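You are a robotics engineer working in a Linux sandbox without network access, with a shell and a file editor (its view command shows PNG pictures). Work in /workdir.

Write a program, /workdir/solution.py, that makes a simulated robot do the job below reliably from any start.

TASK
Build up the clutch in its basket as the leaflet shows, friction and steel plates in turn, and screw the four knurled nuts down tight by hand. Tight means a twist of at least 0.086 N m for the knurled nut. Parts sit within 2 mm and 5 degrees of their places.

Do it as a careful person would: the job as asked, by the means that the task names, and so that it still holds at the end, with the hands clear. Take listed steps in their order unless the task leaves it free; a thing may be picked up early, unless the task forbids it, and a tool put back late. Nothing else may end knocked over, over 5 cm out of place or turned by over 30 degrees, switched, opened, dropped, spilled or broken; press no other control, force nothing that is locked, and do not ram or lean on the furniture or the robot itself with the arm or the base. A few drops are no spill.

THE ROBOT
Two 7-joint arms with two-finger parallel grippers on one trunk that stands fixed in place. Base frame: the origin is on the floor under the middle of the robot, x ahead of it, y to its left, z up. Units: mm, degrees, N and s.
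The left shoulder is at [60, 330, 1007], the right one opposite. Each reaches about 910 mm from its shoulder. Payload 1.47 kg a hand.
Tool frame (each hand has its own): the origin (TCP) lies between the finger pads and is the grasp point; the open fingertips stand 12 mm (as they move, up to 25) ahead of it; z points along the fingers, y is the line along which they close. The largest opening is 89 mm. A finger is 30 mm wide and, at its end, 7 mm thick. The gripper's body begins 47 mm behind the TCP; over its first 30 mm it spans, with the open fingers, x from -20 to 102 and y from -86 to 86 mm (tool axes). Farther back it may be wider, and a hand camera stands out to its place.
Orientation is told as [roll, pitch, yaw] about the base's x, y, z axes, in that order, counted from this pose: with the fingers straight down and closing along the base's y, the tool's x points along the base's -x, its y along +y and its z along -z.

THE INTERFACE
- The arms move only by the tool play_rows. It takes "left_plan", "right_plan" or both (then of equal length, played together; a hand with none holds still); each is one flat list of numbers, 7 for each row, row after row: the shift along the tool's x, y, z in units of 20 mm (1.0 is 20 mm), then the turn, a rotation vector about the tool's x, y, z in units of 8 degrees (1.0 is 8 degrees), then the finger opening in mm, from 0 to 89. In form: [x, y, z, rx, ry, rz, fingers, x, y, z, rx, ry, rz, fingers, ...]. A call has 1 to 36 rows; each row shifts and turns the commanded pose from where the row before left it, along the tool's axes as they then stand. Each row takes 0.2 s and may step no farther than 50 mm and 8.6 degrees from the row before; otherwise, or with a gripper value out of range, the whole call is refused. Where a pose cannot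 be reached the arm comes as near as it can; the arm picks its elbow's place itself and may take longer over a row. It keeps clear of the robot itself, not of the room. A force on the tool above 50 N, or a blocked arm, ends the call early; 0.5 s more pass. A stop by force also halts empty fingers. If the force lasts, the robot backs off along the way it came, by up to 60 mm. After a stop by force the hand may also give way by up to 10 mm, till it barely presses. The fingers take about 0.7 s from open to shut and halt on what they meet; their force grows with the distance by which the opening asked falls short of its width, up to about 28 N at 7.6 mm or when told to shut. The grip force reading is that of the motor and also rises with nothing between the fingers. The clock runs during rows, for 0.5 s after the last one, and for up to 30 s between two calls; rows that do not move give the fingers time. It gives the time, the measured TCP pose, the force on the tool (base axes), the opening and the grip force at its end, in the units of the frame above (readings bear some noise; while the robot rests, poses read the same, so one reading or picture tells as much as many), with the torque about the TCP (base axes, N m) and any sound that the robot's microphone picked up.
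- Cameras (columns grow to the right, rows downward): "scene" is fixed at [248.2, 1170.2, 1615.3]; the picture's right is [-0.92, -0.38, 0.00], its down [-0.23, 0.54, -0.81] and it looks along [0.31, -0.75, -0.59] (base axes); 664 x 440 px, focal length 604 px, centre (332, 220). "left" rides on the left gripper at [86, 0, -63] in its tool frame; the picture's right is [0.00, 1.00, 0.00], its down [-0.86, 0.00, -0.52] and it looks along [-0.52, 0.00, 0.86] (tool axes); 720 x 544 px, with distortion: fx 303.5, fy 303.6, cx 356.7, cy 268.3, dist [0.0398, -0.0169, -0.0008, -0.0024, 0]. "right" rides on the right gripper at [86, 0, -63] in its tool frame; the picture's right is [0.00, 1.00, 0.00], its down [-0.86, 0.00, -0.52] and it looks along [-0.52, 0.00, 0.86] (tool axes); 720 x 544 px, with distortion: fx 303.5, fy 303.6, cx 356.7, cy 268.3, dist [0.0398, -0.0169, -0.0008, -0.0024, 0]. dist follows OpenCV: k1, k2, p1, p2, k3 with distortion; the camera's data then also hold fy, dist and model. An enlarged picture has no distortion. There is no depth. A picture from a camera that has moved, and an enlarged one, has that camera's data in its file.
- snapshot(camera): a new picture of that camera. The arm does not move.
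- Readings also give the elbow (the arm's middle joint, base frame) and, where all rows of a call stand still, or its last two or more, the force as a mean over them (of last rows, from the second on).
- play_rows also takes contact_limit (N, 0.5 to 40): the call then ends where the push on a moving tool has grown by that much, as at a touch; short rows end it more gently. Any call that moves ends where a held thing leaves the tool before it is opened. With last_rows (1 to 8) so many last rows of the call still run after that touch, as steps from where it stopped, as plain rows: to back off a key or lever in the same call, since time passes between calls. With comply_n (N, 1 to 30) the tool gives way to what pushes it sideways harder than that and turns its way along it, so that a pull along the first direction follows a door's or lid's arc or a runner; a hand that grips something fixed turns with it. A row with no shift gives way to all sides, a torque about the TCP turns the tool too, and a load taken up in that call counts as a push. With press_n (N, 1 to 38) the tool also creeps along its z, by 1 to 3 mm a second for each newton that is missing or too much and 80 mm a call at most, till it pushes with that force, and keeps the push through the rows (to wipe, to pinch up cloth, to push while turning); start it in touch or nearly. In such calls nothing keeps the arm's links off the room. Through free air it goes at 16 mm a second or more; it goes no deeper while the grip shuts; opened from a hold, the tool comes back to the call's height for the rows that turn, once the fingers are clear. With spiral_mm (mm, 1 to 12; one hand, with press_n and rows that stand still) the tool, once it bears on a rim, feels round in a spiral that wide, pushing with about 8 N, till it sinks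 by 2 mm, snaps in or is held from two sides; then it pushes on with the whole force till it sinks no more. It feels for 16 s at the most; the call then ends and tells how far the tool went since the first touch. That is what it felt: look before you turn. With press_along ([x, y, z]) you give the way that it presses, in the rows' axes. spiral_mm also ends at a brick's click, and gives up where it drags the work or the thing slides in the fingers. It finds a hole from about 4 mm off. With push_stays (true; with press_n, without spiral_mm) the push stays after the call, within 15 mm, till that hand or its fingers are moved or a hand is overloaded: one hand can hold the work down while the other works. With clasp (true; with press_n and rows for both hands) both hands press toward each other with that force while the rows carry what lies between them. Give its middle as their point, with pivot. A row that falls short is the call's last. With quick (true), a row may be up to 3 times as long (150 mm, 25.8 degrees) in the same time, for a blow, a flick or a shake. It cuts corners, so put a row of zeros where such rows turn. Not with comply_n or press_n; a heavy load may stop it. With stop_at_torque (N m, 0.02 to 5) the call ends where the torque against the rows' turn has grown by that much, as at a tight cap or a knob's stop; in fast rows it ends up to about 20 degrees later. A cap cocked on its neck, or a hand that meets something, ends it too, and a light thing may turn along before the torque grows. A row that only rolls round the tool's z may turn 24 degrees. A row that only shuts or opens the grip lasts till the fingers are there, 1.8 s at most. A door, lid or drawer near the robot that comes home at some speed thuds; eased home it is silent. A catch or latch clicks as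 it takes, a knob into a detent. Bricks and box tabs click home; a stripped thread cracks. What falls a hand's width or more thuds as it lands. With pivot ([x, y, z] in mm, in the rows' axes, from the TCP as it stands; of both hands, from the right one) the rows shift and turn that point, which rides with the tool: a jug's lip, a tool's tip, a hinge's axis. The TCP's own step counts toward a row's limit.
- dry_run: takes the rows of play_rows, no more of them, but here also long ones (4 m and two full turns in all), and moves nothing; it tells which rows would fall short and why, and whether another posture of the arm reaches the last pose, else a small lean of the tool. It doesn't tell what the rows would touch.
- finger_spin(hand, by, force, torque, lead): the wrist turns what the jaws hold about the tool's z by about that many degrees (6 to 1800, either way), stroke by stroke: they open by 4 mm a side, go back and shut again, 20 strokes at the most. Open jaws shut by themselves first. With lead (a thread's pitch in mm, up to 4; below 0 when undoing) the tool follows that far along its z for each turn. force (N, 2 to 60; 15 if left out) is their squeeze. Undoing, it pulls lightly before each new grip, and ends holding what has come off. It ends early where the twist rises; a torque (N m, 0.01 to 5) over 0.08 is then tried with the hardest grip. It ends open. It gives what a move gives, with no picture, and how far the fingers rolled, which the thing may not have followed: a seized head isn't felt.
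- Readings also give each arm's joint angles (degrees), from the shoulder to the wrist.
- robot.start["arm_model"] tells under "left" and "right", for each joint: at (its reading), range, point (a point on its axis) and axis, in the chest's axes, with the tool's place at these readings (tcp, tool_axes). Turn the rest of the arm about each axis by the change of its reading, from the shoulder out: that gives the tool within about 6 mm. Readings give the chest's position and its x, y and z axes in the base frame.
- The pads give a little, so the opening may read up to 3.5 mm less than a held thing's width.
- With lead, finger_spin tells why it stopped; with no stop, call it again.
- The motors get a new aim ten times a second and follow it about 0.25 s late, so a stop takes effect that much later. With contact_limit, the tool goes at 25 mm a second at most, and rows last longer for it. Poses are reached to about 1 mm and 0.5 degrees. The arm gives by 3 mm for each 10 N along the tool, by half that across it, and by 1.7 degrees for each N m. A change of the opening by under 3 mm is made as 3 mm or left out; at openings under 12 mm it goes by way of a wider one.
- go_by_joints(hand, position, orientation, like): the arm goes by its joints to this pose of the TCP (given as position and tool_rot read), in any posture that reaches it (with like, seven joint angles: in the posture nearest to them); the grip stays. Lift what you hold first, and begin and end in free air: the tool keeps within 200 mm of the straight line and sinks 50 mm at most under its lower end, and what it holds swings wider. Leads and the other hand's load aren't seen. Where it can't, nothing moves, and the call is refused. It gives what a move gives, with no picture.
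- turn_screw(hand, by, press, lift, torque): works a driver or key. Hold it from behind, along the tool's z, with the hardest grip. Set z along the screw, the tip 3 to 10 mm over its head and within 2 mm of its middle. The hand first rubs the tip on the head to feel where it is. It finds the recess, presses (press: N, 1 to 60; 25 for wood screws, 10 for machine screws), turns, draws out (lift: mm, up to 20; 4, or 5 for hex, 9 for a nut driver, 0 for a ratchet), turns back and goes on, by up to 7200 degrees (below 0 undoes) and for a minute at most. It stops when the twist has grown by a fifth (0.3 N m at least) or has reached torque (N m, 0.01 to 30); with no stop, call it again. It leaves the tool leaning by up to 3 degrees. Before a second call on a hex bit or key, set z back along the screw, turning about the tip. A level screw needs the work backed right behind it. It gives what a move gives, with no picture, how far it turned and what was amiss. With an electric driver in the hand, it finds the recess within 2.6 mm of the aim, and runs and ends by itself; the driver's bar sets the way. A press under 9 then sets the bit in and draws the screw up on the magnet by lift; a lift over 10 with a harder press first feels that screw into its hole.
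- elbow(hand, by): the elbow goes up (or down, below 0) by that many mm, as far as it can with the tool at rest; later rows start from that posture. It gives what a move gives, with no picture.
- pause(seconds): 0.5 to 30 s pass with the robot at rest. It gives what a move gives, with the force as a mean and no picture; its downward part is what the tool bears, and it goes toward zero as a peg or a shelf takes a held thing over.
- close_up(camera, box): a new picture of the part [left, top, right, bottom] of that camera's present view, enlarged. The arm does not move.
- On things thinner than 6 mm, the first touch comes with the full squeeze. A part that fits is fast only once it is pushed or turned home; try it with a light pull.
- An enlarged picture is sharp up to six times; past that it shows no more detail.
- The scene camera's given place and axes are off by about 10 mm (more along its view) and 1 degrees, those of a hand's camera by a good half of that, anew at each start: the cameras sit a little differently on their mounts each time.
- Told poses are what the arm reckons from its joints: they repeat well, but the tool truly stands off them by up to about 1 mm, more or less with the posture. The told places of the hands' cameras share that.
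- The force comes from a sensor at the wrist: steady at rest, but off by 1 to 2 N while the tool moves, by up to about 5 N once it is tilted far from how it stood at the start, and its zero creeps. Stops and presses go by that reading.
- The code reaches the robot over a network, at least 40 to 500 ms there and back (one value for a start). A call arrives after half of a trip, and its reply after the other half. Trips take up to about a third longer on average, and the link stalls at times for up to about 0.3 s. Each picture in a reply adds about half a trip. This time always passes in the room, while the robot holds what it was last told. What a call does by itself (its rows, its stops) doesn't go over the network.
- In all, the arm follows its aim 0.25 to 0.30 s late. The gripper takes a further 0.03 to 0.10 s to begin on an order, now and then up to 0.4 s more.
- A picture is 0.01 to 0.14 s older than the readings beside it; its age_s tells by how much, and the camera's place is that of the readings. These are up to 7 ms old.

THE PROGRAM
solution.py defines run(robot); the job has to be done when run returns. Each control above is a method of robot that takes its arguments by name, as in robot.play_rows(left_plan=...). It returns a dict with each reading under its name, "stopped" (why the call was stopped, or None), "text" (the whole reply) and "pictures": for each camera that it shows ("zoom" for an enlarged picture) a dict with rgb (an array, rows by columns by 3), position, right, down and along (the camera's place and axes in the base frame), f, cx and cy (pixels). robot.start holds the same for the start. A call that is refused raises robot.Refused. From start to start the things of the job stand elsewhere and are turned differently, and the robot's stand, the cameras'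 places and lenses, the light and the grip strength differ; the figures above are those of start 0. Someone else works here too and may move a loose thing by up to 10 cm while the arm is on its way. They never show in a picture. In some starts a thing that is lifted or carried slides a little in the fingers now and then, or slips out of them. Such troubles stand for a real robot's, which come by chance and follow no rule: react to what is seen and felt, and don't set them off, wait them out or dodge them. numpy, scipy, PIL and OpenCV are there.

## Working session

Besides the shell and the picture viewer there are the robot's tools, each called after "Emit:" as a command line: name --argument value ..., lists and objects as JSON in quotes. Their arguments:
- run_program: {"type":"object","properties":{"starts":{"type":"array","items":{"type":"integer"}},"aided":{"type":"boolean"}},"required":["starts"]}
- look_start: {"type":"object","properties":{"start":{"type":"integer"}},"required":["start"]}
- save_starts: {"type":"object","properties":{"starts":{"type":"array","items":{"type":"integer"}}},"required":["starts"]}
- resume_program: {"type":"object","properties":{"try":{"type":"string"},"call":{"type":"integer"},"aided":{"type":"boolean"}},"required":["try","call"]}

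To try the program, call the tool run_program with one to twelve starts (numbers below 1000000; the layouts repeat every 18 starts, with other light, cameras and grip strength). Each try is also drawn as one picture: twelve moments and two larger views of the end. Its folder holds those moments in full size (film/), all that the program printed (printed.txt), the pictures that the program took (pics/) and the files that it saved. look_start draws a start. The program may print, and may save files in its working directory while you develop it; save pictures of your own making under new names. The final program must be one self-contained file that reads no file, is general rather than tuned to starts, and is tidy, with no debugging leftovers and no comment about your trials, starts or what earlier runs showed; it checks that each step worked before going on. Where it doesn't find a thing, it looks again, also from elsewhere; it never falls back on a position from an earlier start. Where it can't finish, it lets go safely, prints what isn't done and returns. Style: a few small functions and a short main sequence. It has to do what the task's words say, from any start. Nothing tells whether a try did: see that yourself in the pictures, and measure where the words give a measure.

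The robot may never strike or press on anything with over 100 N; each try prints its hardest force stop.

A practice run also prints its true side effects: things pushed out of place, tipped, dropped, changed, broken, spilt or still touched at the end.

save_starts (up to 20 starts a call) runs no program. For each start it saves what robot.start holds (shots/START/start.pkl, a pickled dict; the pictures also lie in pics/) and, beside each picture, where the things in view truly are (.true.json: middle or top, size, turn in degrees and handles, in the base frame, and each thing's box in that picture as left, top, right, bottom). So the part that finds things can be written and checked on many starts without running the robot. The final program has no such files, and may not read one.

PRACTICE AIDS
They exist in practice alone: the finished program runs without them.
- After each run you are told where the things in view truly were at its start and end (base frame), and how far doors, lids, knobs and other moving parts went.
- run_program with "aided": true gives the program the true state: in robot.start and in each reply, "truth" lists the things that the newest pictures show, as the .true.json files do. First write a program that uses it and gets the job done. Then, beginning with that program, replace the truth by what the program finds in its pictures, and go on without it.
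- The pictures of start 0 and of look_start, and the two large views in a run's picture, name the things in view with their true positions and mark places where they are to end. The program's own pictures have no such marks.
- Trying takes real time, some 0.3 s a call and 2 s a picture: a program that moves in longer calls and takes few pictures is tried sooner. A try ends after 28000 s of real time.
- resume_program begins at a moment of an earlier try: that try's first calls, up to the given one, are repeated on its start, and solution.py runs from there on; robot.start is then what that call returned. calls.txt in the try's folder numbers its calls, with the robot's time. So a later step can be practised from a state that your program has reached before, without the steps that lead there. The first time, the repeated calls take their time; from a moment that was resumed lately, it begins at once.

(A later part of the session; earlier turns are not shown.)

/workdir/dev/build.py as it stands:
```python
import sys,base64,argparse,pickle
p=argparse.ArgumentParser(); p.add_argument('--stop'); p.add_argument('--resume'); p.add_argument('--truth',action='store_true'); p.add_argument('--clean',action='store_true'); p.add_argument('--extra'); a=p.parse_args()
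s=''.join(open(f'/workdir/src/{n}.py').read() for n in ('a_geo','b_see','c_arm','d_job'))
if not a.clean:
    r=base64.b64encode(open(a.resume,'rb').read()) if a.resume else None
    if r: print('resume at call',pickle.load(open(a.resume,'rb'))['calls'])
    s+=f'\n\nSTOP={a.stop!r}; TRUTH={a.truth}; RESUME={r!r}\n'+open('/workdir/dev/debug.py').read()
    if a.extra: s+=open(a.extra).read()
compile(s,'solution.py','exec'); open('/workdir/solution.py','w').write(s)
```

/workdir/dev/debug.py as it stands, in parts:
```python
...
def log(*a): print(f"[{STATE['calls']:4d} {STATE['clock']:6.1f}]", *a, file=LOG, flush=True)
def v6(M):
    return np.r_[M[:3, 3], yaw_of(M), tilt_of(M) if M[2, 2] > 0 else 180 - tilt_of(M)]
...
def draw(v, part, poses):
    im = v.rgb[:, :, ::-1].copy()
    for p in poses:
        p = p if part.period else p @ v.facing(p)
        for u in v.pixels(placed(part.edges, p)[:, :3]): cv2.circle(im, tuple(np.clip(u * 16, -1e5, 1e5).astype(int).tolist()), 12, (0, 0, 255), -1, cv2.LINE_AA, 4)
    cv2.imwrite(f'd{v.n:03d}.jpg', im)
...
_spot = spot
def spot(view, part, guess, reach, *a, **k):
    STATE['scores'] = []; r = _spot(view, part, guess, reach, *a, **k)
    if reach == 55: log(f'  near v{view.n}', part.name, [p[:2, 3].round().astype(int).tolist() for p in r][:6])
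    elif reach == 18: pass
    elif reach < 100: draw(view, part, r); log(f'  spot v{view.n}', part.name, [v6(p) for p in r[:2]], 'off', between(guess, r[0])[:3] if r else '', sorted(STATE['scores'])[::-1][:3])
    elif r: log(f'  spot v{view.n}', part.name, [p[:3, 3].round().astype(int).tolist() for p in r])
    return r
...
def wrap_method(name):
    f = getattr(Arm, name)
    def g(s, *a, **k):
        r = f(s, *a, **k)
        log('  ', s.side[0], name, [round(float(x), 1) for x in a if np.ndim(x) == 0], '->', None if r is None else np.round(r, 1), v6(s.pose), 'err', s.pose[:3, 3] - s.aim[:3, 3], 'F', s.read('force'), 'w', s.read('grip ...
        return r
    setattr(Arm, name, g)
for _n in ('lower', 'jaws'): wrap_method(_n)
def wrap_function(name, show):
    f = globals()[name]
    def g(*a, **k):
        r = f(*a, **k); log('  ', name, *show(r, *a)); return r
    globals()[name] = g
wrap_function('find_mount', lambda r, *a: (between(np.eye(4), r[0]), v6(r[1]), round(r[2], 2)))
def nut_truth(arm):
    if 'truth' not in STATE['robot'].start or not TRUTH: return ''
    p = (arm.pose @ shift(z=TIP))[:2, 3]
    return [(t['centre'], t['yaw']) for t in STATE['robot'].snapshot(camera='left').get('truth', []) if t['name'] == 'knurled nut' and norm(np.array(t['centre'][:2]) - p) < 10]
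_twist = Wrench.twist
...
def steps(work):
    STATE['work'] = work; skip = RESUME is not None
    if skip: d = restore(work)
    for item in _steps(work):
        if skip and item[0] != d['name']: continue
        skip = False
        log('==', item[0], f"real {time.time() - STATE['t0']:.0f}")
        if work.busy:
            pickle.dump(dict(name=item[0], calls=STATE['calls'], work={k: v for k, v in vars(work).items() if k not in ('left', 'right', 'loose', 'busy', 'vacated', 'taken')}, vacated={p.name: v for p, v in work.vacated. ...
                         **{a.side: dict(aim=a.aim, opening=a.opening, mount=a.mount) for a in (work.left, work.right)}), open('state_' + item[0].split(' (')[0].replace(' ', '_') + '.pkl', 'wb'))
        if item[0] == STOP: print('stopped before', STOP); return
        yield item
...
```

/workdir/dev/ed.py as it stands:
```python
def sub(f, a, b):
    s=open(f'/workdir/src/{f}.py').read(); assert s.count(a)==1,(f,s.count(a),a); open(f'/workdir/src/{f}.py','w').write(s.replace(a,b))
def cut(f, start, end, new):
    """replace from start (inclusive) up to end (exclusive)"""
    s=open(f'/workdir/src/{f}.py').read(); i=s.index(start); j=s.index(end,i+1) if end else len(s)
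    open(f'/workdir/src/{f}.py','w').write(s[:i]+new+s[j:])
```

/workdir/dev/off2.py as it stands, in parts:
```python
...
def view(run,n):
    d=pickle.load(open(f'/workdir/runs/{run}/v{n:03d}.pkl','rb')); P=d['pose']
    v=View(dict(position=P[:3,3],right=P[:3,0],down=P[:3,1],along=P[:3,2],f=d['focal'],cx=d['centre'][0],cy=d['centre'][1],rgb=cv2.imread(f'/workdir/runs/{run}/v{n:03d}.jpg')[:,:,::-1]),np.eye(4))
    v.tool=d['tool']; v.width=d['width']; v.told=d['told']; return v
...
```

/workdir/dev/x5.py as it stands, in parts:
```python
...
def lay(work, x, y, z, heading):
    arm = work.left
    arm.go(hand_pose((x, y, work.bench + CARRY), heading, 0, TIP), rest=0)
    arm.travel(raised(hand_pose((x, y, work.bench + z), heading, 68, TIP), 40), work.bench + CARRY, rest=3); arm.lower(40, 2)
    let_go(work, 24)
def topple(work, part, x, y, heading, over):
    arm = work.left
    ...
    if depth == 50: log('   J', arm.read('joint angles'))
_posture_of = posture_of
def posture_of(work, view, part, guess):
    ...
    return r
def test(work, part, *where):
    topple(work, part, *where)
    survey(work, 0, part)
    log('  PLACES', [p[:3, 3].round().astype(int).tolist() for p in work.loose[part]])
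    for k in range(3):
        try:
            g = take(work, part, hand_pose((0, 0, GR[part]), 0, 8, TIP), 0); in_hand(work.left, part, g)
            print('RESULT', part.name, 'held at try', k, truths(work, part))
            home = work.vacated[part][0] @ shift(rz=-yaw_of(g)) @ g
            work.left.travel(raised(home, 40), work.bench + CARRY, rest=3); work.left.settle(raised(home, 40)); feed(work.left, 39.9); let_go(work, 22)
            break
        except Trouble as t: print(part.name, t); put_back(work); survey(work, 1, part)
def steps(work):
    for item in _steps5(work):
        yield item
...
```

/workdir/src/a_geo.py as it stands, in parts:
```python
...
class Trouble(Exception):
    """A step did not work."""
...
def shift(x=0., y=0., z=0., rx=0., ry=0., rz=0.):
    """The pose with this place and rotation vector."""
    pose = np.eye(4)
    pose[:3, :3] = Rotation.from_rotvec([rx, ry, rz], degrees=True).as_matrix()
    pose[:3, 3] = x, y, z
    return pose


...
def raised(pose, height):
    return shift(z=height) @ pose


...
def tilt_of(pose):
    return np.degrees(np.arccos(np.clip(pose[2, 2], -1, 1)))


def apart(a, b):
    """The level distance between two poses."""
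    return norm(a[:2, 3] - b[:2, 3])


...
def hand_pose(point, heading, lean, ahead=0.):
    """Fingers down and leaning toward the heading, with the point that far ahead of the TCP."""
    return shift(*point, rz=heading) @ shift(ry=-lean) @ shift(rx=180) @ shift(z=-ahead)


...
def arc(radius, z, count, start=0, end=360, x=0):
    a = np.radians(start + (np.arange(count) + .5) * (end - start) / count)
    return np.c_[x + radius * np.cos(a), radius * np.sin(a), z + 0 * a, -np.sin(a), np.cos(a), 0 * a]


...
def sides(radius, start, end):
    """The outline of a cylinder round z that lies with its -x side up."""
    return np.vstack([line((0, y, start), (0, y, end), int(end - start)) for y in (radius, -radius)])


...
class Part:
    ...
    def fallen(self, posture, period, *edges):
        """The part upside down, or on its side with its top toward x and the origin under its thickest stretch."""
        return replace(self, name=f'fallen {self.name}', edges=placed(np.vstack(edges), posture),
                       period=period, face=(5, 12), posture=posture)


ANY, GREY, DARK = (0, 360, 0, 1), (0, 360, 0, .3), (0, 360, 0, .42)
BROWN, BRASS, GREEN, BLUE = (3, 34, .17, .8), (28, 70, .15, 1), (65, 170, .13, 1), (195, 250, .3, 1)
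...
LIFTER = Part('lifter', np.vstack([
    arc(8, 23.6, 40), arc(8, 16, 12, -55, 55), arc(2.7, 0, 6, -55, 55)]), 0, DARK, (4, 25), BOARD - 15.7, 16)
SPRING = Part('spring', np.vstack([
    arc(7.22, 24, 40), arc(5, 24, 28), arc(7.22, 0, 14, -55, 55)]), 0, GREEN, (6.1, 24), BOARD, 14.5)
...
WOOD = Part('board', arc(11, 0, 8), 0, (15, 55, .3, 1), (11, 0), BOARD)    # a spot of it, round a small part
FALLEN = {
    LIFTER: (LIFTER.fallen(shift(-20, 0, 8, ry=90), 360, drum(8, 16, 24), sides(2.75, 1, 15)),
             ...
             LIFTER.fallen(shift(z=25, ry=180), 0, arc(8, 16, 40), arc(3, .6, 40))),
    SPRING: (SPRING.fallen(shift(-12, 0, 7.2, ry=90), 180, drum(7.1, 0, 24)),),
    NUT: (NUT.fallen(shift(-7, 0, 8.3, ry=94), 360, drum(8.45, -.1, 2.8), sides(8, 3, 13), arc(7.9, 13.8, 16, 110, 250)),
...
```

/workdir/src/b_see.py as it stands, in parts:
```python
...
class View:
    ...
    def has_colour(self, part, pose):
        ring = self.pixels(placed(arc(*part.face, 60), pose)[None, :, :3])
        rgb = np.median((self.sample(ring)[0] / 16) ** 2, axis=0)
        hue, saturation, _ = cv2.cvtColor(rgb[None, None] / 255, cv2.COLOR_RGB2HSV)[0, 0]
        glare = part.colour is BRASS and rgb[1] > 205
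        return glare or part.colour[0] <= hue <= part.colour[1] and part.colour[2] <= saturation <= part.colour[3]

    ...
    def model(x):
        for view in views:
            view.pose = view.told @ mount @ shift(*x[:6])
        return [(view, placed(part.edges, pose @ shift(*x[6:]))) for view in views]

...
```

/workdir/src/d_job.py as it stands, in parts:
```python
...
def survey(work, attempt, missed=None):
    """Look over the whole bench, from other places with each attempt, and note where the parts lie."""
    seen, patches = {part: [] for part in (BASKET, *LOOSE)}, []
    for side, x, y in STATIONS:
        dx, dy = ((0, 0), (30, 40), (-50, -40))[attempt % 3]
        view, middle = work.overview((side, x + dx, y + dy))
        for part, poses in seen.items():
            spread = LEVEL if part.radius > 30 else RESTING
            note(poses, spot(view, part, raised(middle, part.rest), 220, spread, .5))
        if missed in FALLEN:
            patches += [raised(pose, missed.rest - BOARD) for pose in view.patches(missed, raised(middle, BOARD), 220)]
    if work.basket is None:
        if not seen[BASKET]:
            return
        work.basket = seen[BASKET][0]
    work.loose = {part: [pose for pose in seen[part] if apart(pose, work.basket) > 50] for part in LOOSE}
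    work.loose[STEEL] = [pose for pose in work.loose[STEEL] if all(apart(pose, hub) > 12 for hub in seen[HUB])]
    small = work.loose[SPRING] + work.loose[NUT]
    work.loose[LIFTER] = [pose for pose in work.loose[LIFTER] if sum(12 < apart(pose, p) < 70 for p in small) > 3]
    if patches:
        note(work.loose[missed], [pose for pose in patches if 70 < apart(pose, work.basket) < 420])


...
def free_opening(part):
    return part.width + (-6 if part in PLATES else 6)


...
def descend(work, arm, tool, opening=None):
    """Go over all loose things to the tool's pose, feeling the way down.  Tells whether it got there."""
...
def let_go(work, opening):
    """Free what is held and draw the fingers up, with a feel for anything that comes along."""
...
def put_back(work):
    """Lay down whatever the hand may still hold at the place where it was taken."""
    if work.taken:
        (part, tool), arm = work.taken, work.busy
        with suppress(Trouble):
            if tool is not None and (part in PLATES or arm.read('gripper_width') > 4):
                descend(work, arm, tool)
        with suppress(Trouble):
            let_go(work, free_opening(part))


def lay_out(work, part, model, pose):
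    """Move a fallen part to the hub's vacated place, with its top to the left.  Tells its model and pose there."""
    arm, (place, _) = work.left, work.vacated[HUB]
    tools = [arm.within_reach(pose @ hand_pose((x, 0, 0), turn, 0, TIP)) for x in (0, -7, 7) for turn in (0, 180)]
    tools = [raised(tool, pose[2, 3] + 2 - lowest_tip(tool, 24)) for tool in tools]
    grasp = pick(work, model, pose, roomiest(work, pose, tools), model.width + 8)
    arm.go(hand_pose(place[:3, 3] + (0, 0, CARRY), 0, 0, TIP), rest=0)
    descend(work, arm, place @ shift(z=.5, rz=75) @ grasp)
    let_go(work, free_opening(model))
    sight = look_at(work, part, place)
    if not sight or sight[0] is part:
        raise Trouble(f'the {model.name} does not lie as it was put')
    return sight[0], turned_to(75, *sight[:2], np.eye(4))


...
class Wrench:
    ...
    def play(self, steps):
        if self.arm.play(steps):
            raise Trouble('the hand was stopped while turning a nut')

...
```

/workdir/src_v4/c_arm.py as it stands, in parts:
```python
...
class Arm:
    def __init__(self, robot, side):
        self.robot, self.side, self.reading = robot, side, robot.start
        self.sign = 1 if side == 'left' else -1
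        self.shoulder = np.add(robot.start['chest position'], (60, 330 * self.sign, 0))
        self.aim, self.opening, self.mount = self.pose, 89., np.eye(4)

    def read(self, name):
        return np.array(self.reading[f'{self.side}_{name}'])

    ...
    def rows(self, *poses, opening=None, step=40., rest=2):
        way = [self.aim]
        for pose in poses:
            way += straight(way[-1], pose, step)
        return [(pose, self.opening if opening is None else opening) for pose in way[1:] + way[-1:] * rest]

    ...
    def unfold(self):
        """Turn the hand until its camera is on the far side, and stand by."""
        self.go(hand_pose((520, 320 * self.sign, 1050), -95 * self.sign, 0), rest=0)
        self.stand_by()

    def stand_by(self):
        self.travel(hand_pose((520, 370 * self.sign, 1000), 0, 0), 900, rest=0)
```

View /workdir/dev/show.png

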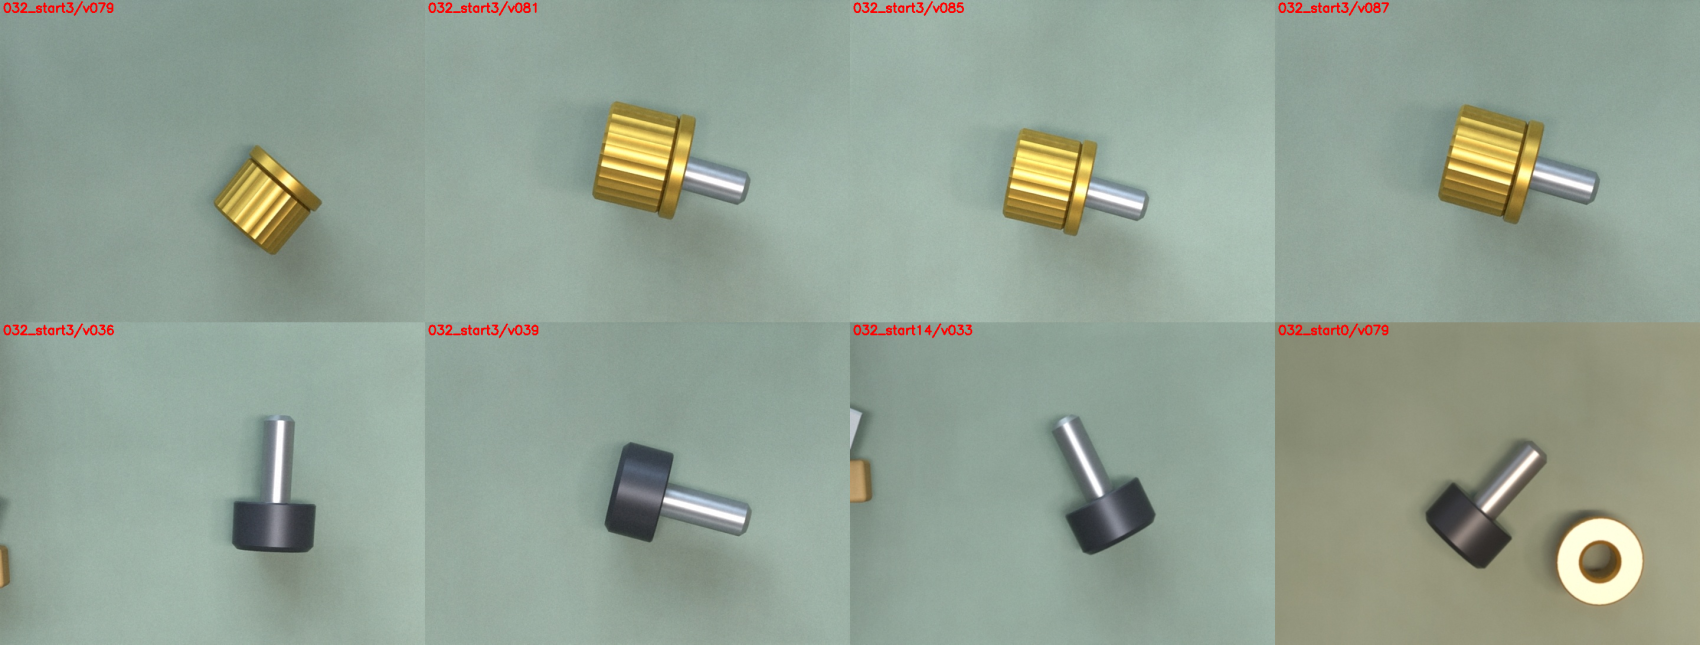

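```bash
cd /workdir; python3 - <<'E'
exec(open('/workdir/dev/ed.py').read())
cut('a_geo','FALLEN = {','    SPRING: (SPRING.fallen','''LIFTER_SIDE = np.vstack([sides(8, 16.3, 23.6), sides(2.8, 1, 14), arc(8, 16, 16, 110, 250)])
FALLEN = {
    LIFTER: (LIFTER.fallen(shift(-20, 0, 8, ry=90), 360, LIFTER_SIDE, arc(6.7, 25, 14, 110, 250)),
             LIFTER.fallen(shift(-19, 0, 2.7, ry=72), 360, LIFTER_SIDE, arc(6.7, 25, 16, -70, 70)),
             LIFTER.fallen(shift(z=25, ry=180), 0, arc(8, 16, 40), arc(3, .6, 40))),
''')
sub('a_geo','(0, 360, 0, .42)','(0, 360, 0, .28)')
sub('a_geo','0, DARK, (4, 25)','0, DARK, (5.5, 25)')
sub('b_see','''        glare = part.colour is BRASS and rgb[1] > 205
        return glare or part.colour[0]''','''        if rgb[1] > 205 and part.colour in (BRASS, DARK):    # of the small parts, only brass glares
            return part.colour == BRASS
        return part.colour[0]''')
sub('d_job','if 70 < apart(pose, work.basket) < 420])','if 70 < apart(pose, work.basket) < 260 + 40 * attempt])')
sub('c_arm','''        self.stand_by()

''','''        self.stand_by()
        self.home = self.read('joint angles').tolist()

    def untwist(self):
        """Rise and stand by in the first posture, since the wrist may have turned over."""
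        self.play(self.rows(raised(self.aim, max(0, 950 - self.aim[2, 3]))))
        self.reading = self.robot.go_by_joints(
            hand=self.side, position=[520, 370 * self.sign, 1000], orientation=[0, 0, 180], like=self.home)
        self.aim = self.pose

''')
sub('c_arm','self.aim, self.opening, self.mount = self.pose, 89., np.eye(4)','self.aim, self.opening, self.mount, self.home = self.pose, 89., np.eye(4), None')
sub('d_job','''    let_go(work, free_opening(part))
    work.loose[part].append(place)
''','''    let_go(work, free_opening(part))
    arm.untwist()
    work.loose[part].append(place)
''')
sub('d_job','''            put_back(work)
            survey(work, attempt, part)''','''            put_back(work)
            work.busy.untwist()
            survey(work, attempt, part)''')
sub('d_job','''    descend(work, arm, place @ shift(z=.5, rz=75) @ grasp)
''','''    if not descend(work, arm, place @ shift(z=.5, rz=75) @ grasp):
        raise Trouble(f'there is no room to lay the {model.name} out')
''')
E
python3 - <<'E'
exec(open('/workdir/dev/off2.py').read())
p=hand_pose((520,370,1000),0,0); print(p); print(Rotation.from_matrix(p[:3,:3]*[-1,1,-1]).as_euler('xyz',degrees=True))
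E
grep -n "go_by_joints" -r dev/*.py src_v3 src_v4 | head; python3 dev/t6.py | cut -c1-90; grep -h "^\[.*J \[" runs/033*/log.txt | head -20
```

```text
[[   1.    0.    0.  520.]
 [   0.   -1.   -0.  370.]
 [   0.    0.   -1. 1000.]
 [   0.    0.    0.    1.]]
[  0.   0. 180.]
033_start0 36 [604. 268.] [[22, 19], [67, 40], [15, 15]] False
033_start0 38 [612. 217.] [[34, 16], [65, 46], [22, 22]] False
033_start0 52 [618. 214.] [[35, 24], [64, 43], [26, 26]] False
033_start0 69 [617. 223.] [[34, 25], [62, 40], [16, 16]] False
033_start0 86 [618. 214.] [[34, 24], [70, 44], [26, 26]] False
033_start0 101 [615. 221.] [[33, 24], [65, 41], [23, 23]] False
033_start3 40 [603. 265.] [[38, 21], [77, 46], [16, 16]] False
033_start3 54 [603. 265.] [[39, 21], [78, 52], [15, 15]] False
033_start3 68 [604. 269.] [[41, 23], [77, 43], [17, 17]] False
033_start3 83 [602. 263.] [[19, 21], [76, 57], [15, 15]] False
033_start11 38 [602. 265.] [[37, 21], [75, 59], [17, 17]] False
033_start11 50 [602. 265.] [[24, 21], [78, 58], [16, 16]] False
033_start11 60 [602. 267.] [[38, 21], [74, 57], [16, 16]] False
033_start11 75 [600. 260.] [[40, 25], [79, 51], [13, 13]] False
033_start14 39 [604. 264.] [[36, 21], [76, 44], [14, 14]] False
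033_start14 41 [631. 212.] [[38, 28], [75, 51], [20, 20]] False
033_start0 187 [609. 258.] [[90, 44], [27, 27]] False
033_start0 188 [614. 270.] [[89, 49], [25, 25]] False
033_start0 189 [611. 244.] [[90, 45], [29, 29]] False
033_start8 27 [602. 260.] [[25, 21], [73, 45], [17, 17]] False
033_start8 35 [596. 262.] [[17, 8], [19, 16], [90, 90]] False
033_start8 37 [609. 216.] [[15, 14], [19, 18], [75, 75]] False
033_start8 39 [599. 248.] [[], [0, 0], []] False
033_start8 41 [610. 216.] [[51, 28], [77, 22], [20, 20]] False
[ 481 1094.3]    J [ -1.2  56.1  12.5 135.5  -2.4 -80.3 -11.6]
[ 134  263.7]    J [ 34.   41.3  -5.5 134.5  -1.1 -57.5   4. ]
[ 209  414.0]    J [ -7.6  58.2  20.3 131.3  -1.7 -76.1 -18.3]
[ 273  533.2]    J [ -6.   57.5  19.1 135.8  -2.2 -80.1 -17.5]
[ 135  254.9]    J [  4.7  56.2   7.4 132.3  -0.4 -77.7  -6.7]
```

```bash
cd /workdir; python3 - <<'E'
exec(open('/workdir/dev/ed.py').read())
sub('c_arm',"        self.home = self.read('joint angles').tolist()\n","        self.home = [self.read(name).tolist() for name in ('position', 'tool_rot', 'joint angles')]\n")
sub('c_arm','''        self.reading = self.robot.go_by_joints(
            hand=self.side, position=[520, 370 * self.sign, 1000], orientation=[0, 0, 180], like=self.home)
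''','''        position, orientation, joints = self.home
        self.reading = self.robot.go_by_joints(hand=self.side, position=position, orientation=orientation, like=joints)
''')
s=open('dev/debug.py').read(); s=s.replace("opening=a.opening, mount=a.mount)","opening=a.opening, mount=a.mount, home=a.home)"); s=s.replace("for _n in ('lower', 'jaws'): wrap_method(_n)","""for _n in ('lower', 'jaws'): wrap_method(_n)
_untwist = Arm.untwist
def untwist(s):
    log('   untwist from', s.read('joint angles'), v6(s.pose)); _untwist(s); log('   untwist to', s.read('joint angles'), v6(s.pose))
Arm.untwist = untwist
_posture_of = posture_of
def posture_of(work, view, part, guess):
    STATE['scores'] = []
    r = _posture_of(work, view, part, guess); log('  posture', view.n, r and (r[0].name, r[0].posture is not None and round(tilt_of(r[0].posture)), v6(r[1])), sorted(set(STATE['scores']))[::-1][:3])
    if r: draw(view, r[0], [r[1]])
    return r"""); s=s.replace("    STATE['scores'] = []; r = _spot(view, part, guess, reach, *a, **k)","    if reach != 18: STATE['scores'] = []\n    r = _spot(view, part, guess, reach, *a, **k)"); open('dev/debug.py','w').write(s)
s=open('dev/x5.py').read(); s=s.replace("    let_go(work, 24)\n","    let_go(work, 24); arm.untwist()\n"); i=s.index('_posture_of = posture_of'); j=s.index('def test('); s=s[:i]+s[j:]; s=s.replace("put_back(work); survey","put_back(work); work.left.untwist(); survey"); open('dev/x5.py','w').write(s)
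E
python3 dev/build.py --truth --extra dev/x5.py
```

```text
(no output)
```

Emit:
run_program --starts '[0,3,5,8,11,14]' --aided true

```text
start 0: the program ran to its end; ended at 702 s after 341 calls; force stops 0; side effects: none; picture: runs/034_start0/film.png
truly, at the start (base frame, mm): clutch hub middle [611.0, 217.0, 769.0], turned -83.0 degrees; friction plate middle [602.0, 371.0, 751.0], turned -72.0 degrees; steel plate middle [618.0, -57.0, 750.0], turned -90.0 degrees; friction plate middle [612.0, 510.0, 751.0], turned -72.0 degrees; steel plate middle [602.0, -196.0, 750.0], turned -76.0 degrees; friction plate middle [745.0, 360.0, 751.0], turned -72.0 degrees; steel plate middle [761.0, -74.0, 750.0], turned -62.0 degrees; friction plate middle [756.0, 500.0, 751.0], turned -72.0 degrees; pressure plate middle [745.0, -213.0, 760.0], turned -87.0 degrees; clutch lifter middle [653.0, 83.0, 755.0], turned -88.0 degrees; clutch spring middle [654.0, 43.0, 770.0], turned -88.0 degrees; clutch spring middle [695.0, 124.0, 770.0], turned -88.0 degrees; clutch spring middle [697.0, 84.0, 770.0], turned -88.0 degrees; clutch spring middle [698.0, 44.0, 770.0], turned -88.0 degrees; knurled nut middle [607.0, 121.0, 765.0], turned -178.0 degrees; knurled nut middle [609.0, 81.0, 765.0], turned -178.0 degrees
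truly, at the end (base frame, mm): clutch hub middle [785.0, 160.0, 805.0], turned -90.0 degrees; friction plate middle [602.0, 371.0, 751.0], turned -72.0 degrees; steel plate middle [618.0, -57.0, 750.0], turned -90.0 degrees; friction plate middle [612.0, 510.0, 751.0], turned -72.0 degrees; steel plate middle [602.0, -196.0, 750.0], turned -76.0 degrees; friction plate middle [745.0, 360.0, 751.0], turned -72.0 degrees; steel plate middle [761.0, -74.0, 750.0], turned -62.0 degrees; friction plate middle [756.0, 500.0, 751.0], turned -72.0 degrees; clutch lifter middle [652.0, 84.0, 755.0], turned 76.0 degrees; clutch spring middle [654.0, 43.0, 770.0], turned -88.0 degrees; clutch spring middle [694.0, 124.0, 770.0], turned -114.0 degrees; clutch spring middle [697.0, 85.0, 770.0], turned -88.0 degrees; clutch spring middle [698.0, 45.0, 770.0], turned -88.0 degrees; knurled nut middle [606.0, 121.0, 765.0], turned 158.0 degrees; knurled nut middle [609.0, 82.0, 765.0], turned -178.0 degrees; knurled nut middle [610.0, 42.0, 765.0], turned -178.0 degrees
mode 0
RESULT lifter held at try 0 [([654.0, 44.0, 864.0], 75.0, 0)]
RESULT spring held at try 0 [([610.0, 217.0, 864.0], -114.0, 179)]
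RESULT nut held at try 0 [([610.0, 217.0, 859.0], 158.0, 0)]

start 3: the program ran to its end; ended at 629 s after 339 calls; force stops 0; side effects: none; picture: runs/034_start3/film.png
truly, at the start (base frame, mm): clutch hub middle [604.0, 207.0, 769.0], turned -68.0 degrees; friction plate middle [612.0, 371.0, 751.0], turned -66.0 degrees; steel plate middle [656.0, -76.0, 750.0], turned -92.0 degrees; friction plate middle [609.0, 511.0, 751.0], turned -66.0 degrees; steel plate middle [634.0, -215.0, 750.0], turned -78.0 degrees; friction plate middle [756.0, 374.0, 751.0], turned -66.0 degrees; steel plate middle [798.0, -99.0, 750.0], turned -64.0 degrees; friction plate middle [753.0, 514.0, 751.0], turned -66.0 degrees; pressure plate middle [776.0, -237.0, 760.0], turned -89.0 degrees; clutch lifter middle [652.0, 65.0, 755.0], turned -87.0 degrees; clutch spring middle [654.0, 25.0, 770.0], turned -87.0 degrees; clutch spring middle [694.0, 107.0, 770.0], turned -87.0 degrees; clutch spring middle [696.0, 67.0, 770.0], turned -87.0 degrees; clutch spring middle [698.0, 27.0, 770.0], turned -87.0 degrees; knurled nut middle [606.0, 103.0, 765.0], turned -177.0 degrees; knurled nut middle [608.0, 63.0, 765.0], turned -177.0 degrees
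truly, at the end (base frame, mm): clutch hub middle [785.0, 160.0, 805.0], turned -90.0 degrees; friction plate middle [612.0, 371.0, 751.0], turned -66.0 degrees; steel plate middle [656.0, -76.0, 750.0], turned -92.0 degrees; friction plate middle [609.0, 511.0, 751.0], turned -66.0 degrees; steel plate middle [634.0, -215.0, 750.0], turned -78.0 degrees; friction plate middle [756.0, 374.0, 751.0], turned -66.0 degrees; steel plate middle [798.0, -99.0, 750.0], turned -64.0 degrees; friction plate middle [753.0, 514.0, 751.0], turned -66.0 degrees; clutch lifter middle [652.0, 66.0, 755.0], turned 75.0 degrees; clutch spring middle [655.0, 25.0, 770.0], turned -87.0 degrees; clutch spring middle [693.0, 108.0, 770.0], turned -116.0 degrees; clutch spring middle [696.0, 67.0, 770.0], turned -87.0 degrees; clutch spring middle [698.0, 28.0, 770.0], turned -87.0 degrees; knurled nut middle [606.0, 102.0, 765.0], turned 178.0 degrees; knurled nut middle [608.0, 63.0, 765.0], turned -177.0 degrees; knurled nut middle [610.0, 23.0, 765.0], turned -177.0 degrees
mode 0
RESULT lifter held at try 0 [([656.0, 24.0, 865.0], 74.0, 0)]
RESULT spring held at try 0 [([603.0, 207.0, 864.0], -116.0, 179)]
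RESULT nut held at try 0 [([602.0, 209.0, 859.0], 178.0, 0)]

start 5: the program ran to its end; ended at 628 s after 339 calls; force stops 0; side effects: none; picture: runs/034_start5/film.png
truly, at the start (base frame, mm): clutch hub middle [615.0, 223.0, 769.0], turned -70.0 degrees; friction plate middle [618.0, 362.0, 751.0], turned -68.0 degrees; steel plate middle [635.0, -87.0, 750.0], turned -83.0 degrees; friction plate middle [618.0, 502.0, 751.0], turned -68.0 degrees; steel plate middle [635.0, -227.0, 750.0], turned -69.0 degrees; friction plate middle [762.0, 362.0, 751.0], turned -68.0 degrees; steel plate middle [779.0, -87.0, 750.0], turned -55.0 degrees; friction plate middle [762.0, 502.0, 751.0], turned -68.0 degrees; pressure plate middle [779.0, -227.0, 760.0], turned -80.0 degrees; clutch lifter middle [617.0, 70.0, 755.0], turned -95.0 degrees; clutch spring middle [614.0, 30.0, 770.0], turned -95.0 degrees; clutch spring middle [665.0, 106.0, 770.0], turned -95.0 degrees; clutch spring middle [661.0, 66.0, 770.0], turned -95.0 degrees; clutch spring middle [658.0, 26.0, 770.0], turned -95.0 degrees; knurled nut middle [577.0, 114.0, 765.0], turned 175.0 degrees; knurled nut middle [574.0, 74.0, 765.0], turned 175.0 degrees
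truly, at the end (base frame, mm): clutch hub middle [785.0, 160.0, 805.0], turned -90.0 degrees; friction plate middle [618.0, 362.0, 751.0], turned -68.0 degrees; steel plate middle [635.0, -87.0, 750.0], turned -83.0 degrees; friction plate middle [618.0, 502.0, 751.0], turned -68.0 degrees; steel plate middle [635.0, -227.0, 750.0], turned -69.0 degrees; friction plate middle [762.0, 362.0, 751.0], turned -68.0 degrees; steel plate middle [779.0, -87.0, 750.0], turned -55.0 degrees; friction plate middle [762.0, 502.0, 751.0], turned -68.0 degrees; pressure plate middle [779.0, -227.0, 760.0], turned -80.0 degrees; clutch lifter middle [617.0, 71.0, 755.0], turned 100.0 degrees; clutch spring middle [614.0, 29.0, 770.0], turned -95.0 degrees; clutch spring middle [664.0, 106.0, 770.0], turned -74.0 degrees; clutch spring middle [661.0, 66.0, 770.0], turned -95.0 degrees; clutch spring middle [658.0, 26.0, 770.0], turned -95.0 degrees; knurled nut middle [577.0, 115.0, 765.0], turned 113.0 degrees; knurled nut middle [574.0, 74.0, 765.0], turned 175.0 degrees
mode 0
RESULT lifter held at try 0 [([613.0, 30.0, 865.0], 100.0, 0)]
RESULT spring held at try 0 [([613.0, 223.0, 864.0], -74.0, 179)]
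RESULT nut held at try 0 [([613.0, 223.0, 859.0], 113.0, 0)]

start 8: the program ran to its end; ended at 680 s after 373 calls; force stops 0; side effects: none; picture: runs/034_start8/film.png
truly, at the start (base frame, mm): clutch hub middle [607.0, 218.0, 769.0], turned -72.0 degrees; friction plate middle [618.0, 362.0, 751.0], turned -68.0 degrees; steel plate middle [676.0, -61.0, 750.0], turned -101.0 degrees; friction plate middle [618.0, 502.0, 751.0], turned -68.0 degrees; steel plate middle [632.0, -194.0, 750.0], turned -87.0 degrees; friction plate middle [762.0, 362.0, 751.0], turned -68.0 degrees; steel plate middle [813.0, -106.0, 750.0], turned -73.0 degrees; friction plate middle [762.0, 502.0, 751.0], turned -68.0 degrees; pressure plate middle [769.0, -239.0, 760.0], turned -98.0 degrees; clutch lifter middle [620.0, 75.0, 755.0], turned -91.0 degrees; clutch spring middle [619.0, 35.0, 770.0], turned -91.0 degrees; clutch spring middle [665.0, 114.0, 770.0], turned -91.0 degrees; clutch spring middle [664.0, 74.0, 770.0], turned -91.0 degrees; clutch spring middle [663.0, 34.0, 770.0], turned -91.0 degrees; knurled nut middle [577.0, 116.0, 765.0], turned 179.0 degrees; knurled nut middle [576.0, 76.0, 765.0], turned 179.0 degrees
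truly, at the end (base frame, mm): clutch hub middle [785.0, 159.0, 805.0], turned -90.0 degrees; friction plate middle [618.0, 362.0, 751.0], turned -68.0 degrees; steel plate middle [676.0, -61.0, 750.0], turned -101.0 degrees; friction plate middle [618.0, 502.0, 751.0], turned -68.0 degrees; steel plate middle [632.0, -194.0, 750.0], turned -87.0 degrees; friction plate middle [762.0, 362.0, 751.0], turned -68.0 degrees; steel plate middle [813.0, -106.0, 750.0], turned -73.0 degrees; friction plate middle [762.0, 502.0, 751.0], turned -68.0 degrees; clutch lifter middle [619.0, 75.0, 755.0], turned 143.0 degrees; clutch spring middle [618.0, 35.0, 770.0], turned -91.0 degrees; clutch spring middle [664.0, 114.0, 770.0], turned -94.0 degrees; clutch spring middle [663.0, 74.0, 770.0], turned -91.0 degrees; clutch spring middle [662.0, 34.0, 770.0], turned -91.0 degrees; knurled nut middle [576.0, 116.0, 765.0], turned -25.0 degrees; knurled nut middle [575.0, 76.0, 765.0], turned 179.0 degrees; knurled nut middle [574.0, 36.0, 765.0], turned 179.0 degrees
mode 5
RESULT lifter held at try 0 [([620.0, 34.0, 865.0], 141.0, 0)]
RESULT spring held at try 0 [([606.0, 217.0, 864.0], -94.0, 180)]
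RESULT nut held at try 0 [([605.0, 217.0, 859.0], -25.0, 1)]

start 11: the program ran to its end; ended at 870 s after 399 calls; force stops 0; side effects: none; picture: runs/034_start11/film.png
truly, at the start (base frame, mm): clutch hub middle [617.0, 225.0, 769.0], turned -79.0 degrees; friction plate middle [611.0, 372.0, 751.0], turned -66.0 degrees; steel plate middle [655.0, -66.0, 750.0], turned -95.0 degrees; friction plate middle [607.0, 512.0, 751.0], turned -66.0 degrees; steel plate middle [625.0, -203.0, 750.0], turned -81.0 degrees; friction plate middle [754.0, 375.0, 751.0], turned -66.0 degrees; steel plate middle [796.0, -96.0, 750.0], turned -67.0 degrees; friction plate middle [751.0, 515.0, 751.0], turned -66.0 degrees; pressure plate middle [766.0, -233.0, 760.0], turned -92.0 degrees; clutch lifter middle [634.0, 75.0, 755.0], turned -91.0 degrees; clutch spring middle [634.0, 35.0, 770.0], turned -91.0 degrees; clutch spring middle [679.0, 114.0, 770.0], turned -91.0 degrees; clutch spring middle [678.0, 74.0, 770.0], turned -91.0 degrees; clutch spring middle [678.0, 34.0, 770.0], turned -91.0 degrees; knurled nut middle [591.0, 116.0, 765.0], turned 179.0 degrees; knurled nut middle [590.0, 76.0, 765.0], turned 179.0 degrees
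truly, at the end (base frame, mm): clutch hub middle [785.0, 160.0, 805.0], turned -90.0 degrees; friction plate middle [611.0, 372.0, 751.0], turned -66.0 degrees; steel plate middle [655.0, -66.0, 750.0], turned -95.0 degrees; friction plate middle [607.0, 512.0, 751.0], turned -66.0 degrees; steel plate middle [625.0, -203.0, 750.0], turned -81.0 degrees; friction plate middle [754.0, 375.0, 751.0], turned -66.0 degrees; steel plate middle [796.0, -96.0, 750.0], turned -67.0 degrees; friction plate middle [751.0, 515.0, 751.0], turned -66.0 degrees; pressure plate middle [766.0, -233.0, 760.0], turned -92.0 degrees; clutch lifter middle [634.0, 75.0, 755.0], turned -34.0 degrees; clutch spring middle [679.0, 114.0, 770.0], turned -91.0 degrees; clutch spring middle [751.0, 249.0, 747.0], turned 147.0 degrees; clutch spring middle [678.0, 74.0, 770.0], turned -91.0 degrees; clutch spring middle [678.0, 34.0, 770.0], turned -91.0 degrees; knurled nut middle [591.0, 115.0, 765.0], turned -112.0 degrees; knurled nut middle [590.0, 76.0, 765.0], turned 179.0 degrees
mode 4
lifter the left arm was stopped on its way
RESULT lifter held at try 1 [([632.0, 35.0, 864.0], -42.0, 0)]
spring the left arm was stopped on its way
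spring the fingers met something above the spring
RESULT spring held at try 2 [([751.0, 249.0, 747.0], 147.0, 90)]
RESULT nut held at try 0 [([614.0, 225.0, 859.0], -112.0, 0)]

start 14: the program ran to its end; ended at 546 s after 279 calls; force stops 0; side effects: none; picture: runs/034_start14/film.png
truly, at the start (base frame, mm): clutch hub middle [631.0, 213.0, 769.0], turned -77.0 degrees; friction plate middle [624.0, 365.0, 751.0], turned -66.0 degrees; steel plate middle [602.0, -83.0, 750.0], turned -75.0 degrees; friction plate middle [620.0, 505.0, 751.0], turned -66.0 degrees; steel plate middle [621.0, -222.0, 750.0], turned -61.0 degrees; friction plate middle [768.0, 369.0, 751.0], turned -66.0 degrees; steel plate middle [744.0, -63.0, 750.0], turned -47.0 degrees; friction plate middle [764.0, 509.0, 751.0], turned -66.0 degrees; pressure plate middle [764.0, -202.0, 760.0], turned -72.0 degrees; clutch lifter middle [587.0, 78.0, 755.0], turned -88.0 degrees; clutch spring middle [589.0, 38.0, 770.0], turned -88.0 degrees; clutch spring middle [630.0, 119.0, 770.0], turned -88.0 degrees; clutch spring middle [631.0, 79.0, 770.0], turned -88.0 degrees; clutch spring middle [633.0, 39.0, 770.0], turned -88.0 degrees; knurled nut middle [542.0, 116.0, 765.0], turned -178.0 degrees; knurled nut middle [543.0, 76.0, 765.0], turned -178.0 degrees
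truly, at the end (base frame, mm): clutch hub middle [785.0, 159.0, 805.0], turned -90.0 degrees; friction plate middle [624.0, 365.0, 751.0], turned -66.0 degrees; steel plate middle [602.0, -83.0, 750.0], turned -75.0 degrees; friction plate middle [620.0, 505.0, 751.0], turned -66.0 degrees; steel plate middle [621.0, -222.0, 750.0], turned -61.0 degrees; friction plate middle [768.0, 369.0, 751.0], turned -66.0 degrees; steel plate middle [744.0, -63.0, 750.0], turned -47.0 degrees; friction plate middle [764.0, 509.0, 751.0], turned -66.0 degrees; pressure plate middle [764.0, -202.0, 760.0], turned -72.0 degrees; clutch lifter middle [587.0, 77.0, 755.0], turned 74.0 degrees; clutch spring middle [589.0, 38.0, 770.0], turned -88.0 degrees; clutch spring middle [630.0, 120.0, 770.0], turned 69.0 degrees; clutch spring middle [631.0, 79.0, 770.0], turned -88.0 degrees; clutch spring middle [633.0, 39.0, 770.0], turned -88.0 degrees; knurled nut middle [604.0, 256.0, 747.0], turned -52.0 degrees; knurled nut middle [542.0, 116.0, 765.0], turned -178.0 degrees
mode 4
RESULT lifter held at try 0 [([589.0, 37.0, 865.0], 73.0, 0)]
RESULT spring held at try 0 [([630.0, 213.0, 864.0], 69.0, 0)]
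RESULT nut held at try 0 [([604.0, 256.0, 747.0], -52.0, 180)]
```

```bash
cd /workdir; cat dev/tr.sh; dev/tr.sh 034_start11 7 3 70 | cut -c1-230; echo; tail -32 runs/034_start14/log.txt | cut -c1-230
```

```text
#!/bin/bash
# usage: tr.sh run before after [max]
grep -v '\[\]$' runs/$1/log.txt | grep -v 'spot v[0-9]* [a-z ]* \[\[' | sed -e 's/array(//g; s/  */ /g; s/; the commanded pose.*//; s/the force on the tool changed by as much as was asked/touch/' | grep -B$2 -A$3 'TROUBLE' | cut -c1-${5:-190} | head -${4:-40}
[ 106 215.8] l jaws [22.0] -> 21.7 [ 616.7 224.6 765.4 -104.8 0.22] err [ 0.24 -0.15 -0.13] F [-0.3 0.1 0.6] w 21.7 0.0
[ 109 221.7] posture 33 ('fallen lifter', 72, [616.55, 224.76, 739.43, 76. , 0. ])) [0.85, 0.45, 0.4]
[ 111 225.8] posture 34 ('spring', False, [633.12, 34.68, 757.43, 0. , 0. ])) [0.68, 0.67, 0.64]
[ 113 234.2] l lower [61.9] -> -0.1 [618.9 235. 770. 76. 9.9] err [ 0.05 0.28 -0.13] F [-0.1 0.3 0.4] w 24.5 0.0
[ 115 237.0] l jaws [0.0] -> 15.7 [619.4 234.5 767.2 76. 9.8] err [ 0.34 -0.24 0.13] F [-0.4 0.4 0.3] w 15.7 24.1
[ 117 240.2] STOP stopped in row 4 (left hand): the held thing left the tool
[ 117 240.2] TEXT heard: thud
[ 117 240.2] !! TROUBLE the left arm was stopped on its way
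[ 118 241.8] l jaws [22.0] -> 22.0 [619.2 235.1 878.8 76. 10.1] err [ 0.15 0.4 -0.28] F [-0.4 0.3 0.1] w 22.0 0.1
[ 119 243.3] untwist from [ 14.8 23.9 -10.3 98.6 16.3 60.4 72.9] [618.6 235.2 890.8 76. 10.1]
[ 121 247.5] untwist to [ 6.6 -2.7 -11.6 114.6 -0.2 68.1 -4.5] [519.9 370.9 999.6 0.5 0.4]
--
[ 222 475.0] l lower [61.3] -> -0.4 [ 616.6 225.1 768.4 -105.2 0.22] err [ 0.33 0.14 -0.41] F [-0.6 0.2 -0.3] w 14.7 23.8
[ 224 477.9] l jaws [20.5] -> 20.3 [ 616.6 225. 765.5 -105.2 0.14] err [ 0.3 0.26 -0.11] F [-0.7 0.7 -0.2] w 20.3 0.0
[ 227 483.9] posture 56 ('fallen spring', 90, [ 612.34, 225.77, 739.43, -105.27, 0. ])) [0.64, 0.62, 0.33]
[ 229 492.3] l lower [62.0] -> 0.2 [614.5 235.6 770.1 74.8 9.9] err [-0.44 -0.08 0.13] F [-0.2 0.5 -0.1] w 23.4 0.1
[ 231 494.9] l jaws [0.0] -> 14.3 [614.5 235.5 767.3 74.7 9.9] err [-0.53 -0.15 0.27] F [-0.4 0.3 -0.4] w 14.3 23.7
[ 233 498.1] STOP stopped in row 4 (left hand): the held thing left the tool
[ 233 498.1] TEXT heard: thud
[ 233 498.1] !! TROUBLE the left arm was stopped on its way
[ 234 499.8] l jaws [20.5] -> 19.9 [614.8 235.7 879.2 74.7 9.9] err [-0.22 0.1 0.16] F [-0.5 0.3 -0.4] w 19.9 0.0
[ 235 501.2] untwist from [ 15.5 23.3 -10.9 99.4 16.1 60.4 71.8] [614.8 235.7 891.1 74.7 9.8]
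[ 237 505.3] untwist to [ 7.3 -2.9 -12.2 114.9 -0.4 67.8 -4.6] [519.3 370.5 998.9 0.2 0.28]
[ 247 537.0] posture 60 ('spring', False, [632.54, 34.33, 739.43, -0. , 0. ])) [0.43, 0.42, 0.34]
[ 248 537.0] near v61 spring [[633, 34], [633, 35], [677, 34], [677, 74]]
[ 248 537.0] near v61 nut [[589, 35], [590, 75]]
[ 250 544.0] STOP stopped in row 13 (left hand): touch
[ 250 544.0] l lower [50.0] -> 3.3 [629.8 33.7 784.6 -0.1 8.1] err [ 0.43 -0.58 0.12] F [-0.6 0.5 0.5] w 22.8 0.0
[ 250 544.0] !! TROUBLE the fingers met something above the spring
[ 250 544.0] untwist from [29.8 40.9 -1.7 91.7 -4.4 40.4 31.6] [629.8 33.7 784.6 -0.1 8.1]
[ 252 548.7] untwist to [ 12.5 -2.9 -17. 114.8 -0.9 67.8 -3.8] [520. 369.3 999.3 0.4 0.2]
[ 262 583.6] posture 65 None [0.4, 0.34, 0.32]

[ 234  453.9]    untwist to [ 37.8  -3.6 -41.7 114.4  -2.7  68.3  -2.8] [ 519.9  369.9 1000.3    0.     0.2]
[ 236  456.3]   posture 53 ('fallen nut', 94, array([606.62, 249.62, 739.53, 177.5 ,   0.  ])) [0.9, 0.49, 0.33]
[ 238  463.4]    l lower [61.9] -> 0.1 [617.5 249.1 770.   -2.4  10. ] err [ 0.36 -0.07  0.09] F [0.3 0.5 0.6] w 24.0 0.0
[ 240  465.8]    l jaws [0.0] -> 16.3 [616.4 249.1 767.1  -2.4  10. ] err [-0.45 -0.09 -0.02] F [0.7 0.3 0.8] w 16.3 24.3
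[ 245  476.8]    l lower [40.0, 2.0] -> -0.3 [592.7 264.3 764.5 -40.5  68. ] err [ 0.16 -0.28 -0.29] F [0.6 0.1 0.1] w 16.3 25.4
[ 246  478.4]    l jaws [24.0] -> 23.7 [592.6 264.3 764.5 -40.5  68. ] err [ 0.06 -0.28 -0.29] F [0.6 0.1 0.4] w 23.7 0.1
[ 247  479.7]    untwist from [   3.6   29.2  -11.   133.6  126.8   60.5 -161.5] [592.5 264.5 776.6 -40.5  68. ]
[ 249  485.5]    untwist to [ 23.5  -3.1 -27.8 114.6  -1.8  67.9  -3.3] [520.4  370.1  999.6    0.3    0.28]
[ 252  487.8]   TOPPLED [([604.0, 256.0, 747.0], -52.0, 180)]
[ 255  492.6]   spot v55 steel plate [[602, -85, 749], [744, -65, 748], [621, -223, 748]]
[ 255  492.6]   spot v55 pressure plate [[763, -204, 749]]
[ 255  492.6]   spot v55 spring [[632, 38, 758], [588, 36, 758]]
[ 255  492.6]   spot v55 nut [[544, 35, 758], [550, 26, 758]]
[ 255  492.6]   spot v55 lifter [[635, -315, 742], [735, -315, 742], [637, -372, 742], [763, -122, 742]]
[ 258  502.4]   spot v56 friction plate [[620, 504, 748], [768, 369, 747], [624, 364, 748], [764, 508, 748]]
[ 258  502.4]   spot v56 nut [[609, 265, 758]]
[ 258  502.4]   spot v56 lifter [[823, 232, 742], [738, 232, 742]]
[ 260  511.0]   spot v57 basket [[785, 159, 776]]
[ 260  511.0]   spot v57 steel plate [[744, -65, 747], [602, -84, 748]]
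[ 260  511.0]   spot v57 spring [[631, 78, 758], [633, 38, 758], [630, 119, 758], [589, 37, 758]]
[ 260  511.0]   spot v57 nut [[545, 35, 758], [586, 117, 758], [543, 75, 758], [610, 248, 758]]
[ 260  511.0]   spot v57 lifter [[587, 77, 742], [822, 99, 742]]
[ 260  511.0]   PLACES [[544, 35, 758], [609, 265, 758], [586, 117, 758], [543, 75, 758], [610, 248, 758]]
[ 262  519.5]   posture 58 ('nut', False, array([542.56,  74.97, 757.53,  -0.  ,   0.  ])) [0.87, 0.85, 0.83]
[ 263  519.5]   near v59 spring [[588, 37]]
[ 263  519.5]   near v59 nut [[585, 116], [544, 35], [543, 75], [543, 75]]
[ 265  525.9]    l lower [40.0] -> 0.2 [539.8  75.6 791.6   0.2   8.2] err [0.58 0.71 0.22] F [0.5 0.7 0.3] w 23.7 0.0
[ 267  528.3]    l jaws [0.0] -> 16.0 [540.1  75.5 788.6   0.1   7.8] err [ 0.89  0.51 -0.05] F [0.5 0.8 0.4] w 16.0 25.1
[ 271  531.1]   in_hand v60 nut [541.92  75.36 851.44   0.     0.43] moved(tool) [ 0.   -0.59  0.5   0.43  0.  ] 0.62 w 16.0 truth [543.0, 76.0, 859.0] yaw -178.0 tilt 0
[ 276  539.9]    l lower [39.9, 4.0] -> 0.6 [538.8 115.2 789.3   0.1   7.8] err [ 0.16 -0.29  0.58] F [0.3 0.7 0.6] w 16.0 24.8
[ 277  541.5]    l jaws [22.0] -> 22.1 [538.8 115.2 789.4  -0.4   7.8] err [ 0.16 -0.29  0.68] F [0.2 0.5 0.5] w 22.1 0.1
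[ 279  545.9] end real 648
```

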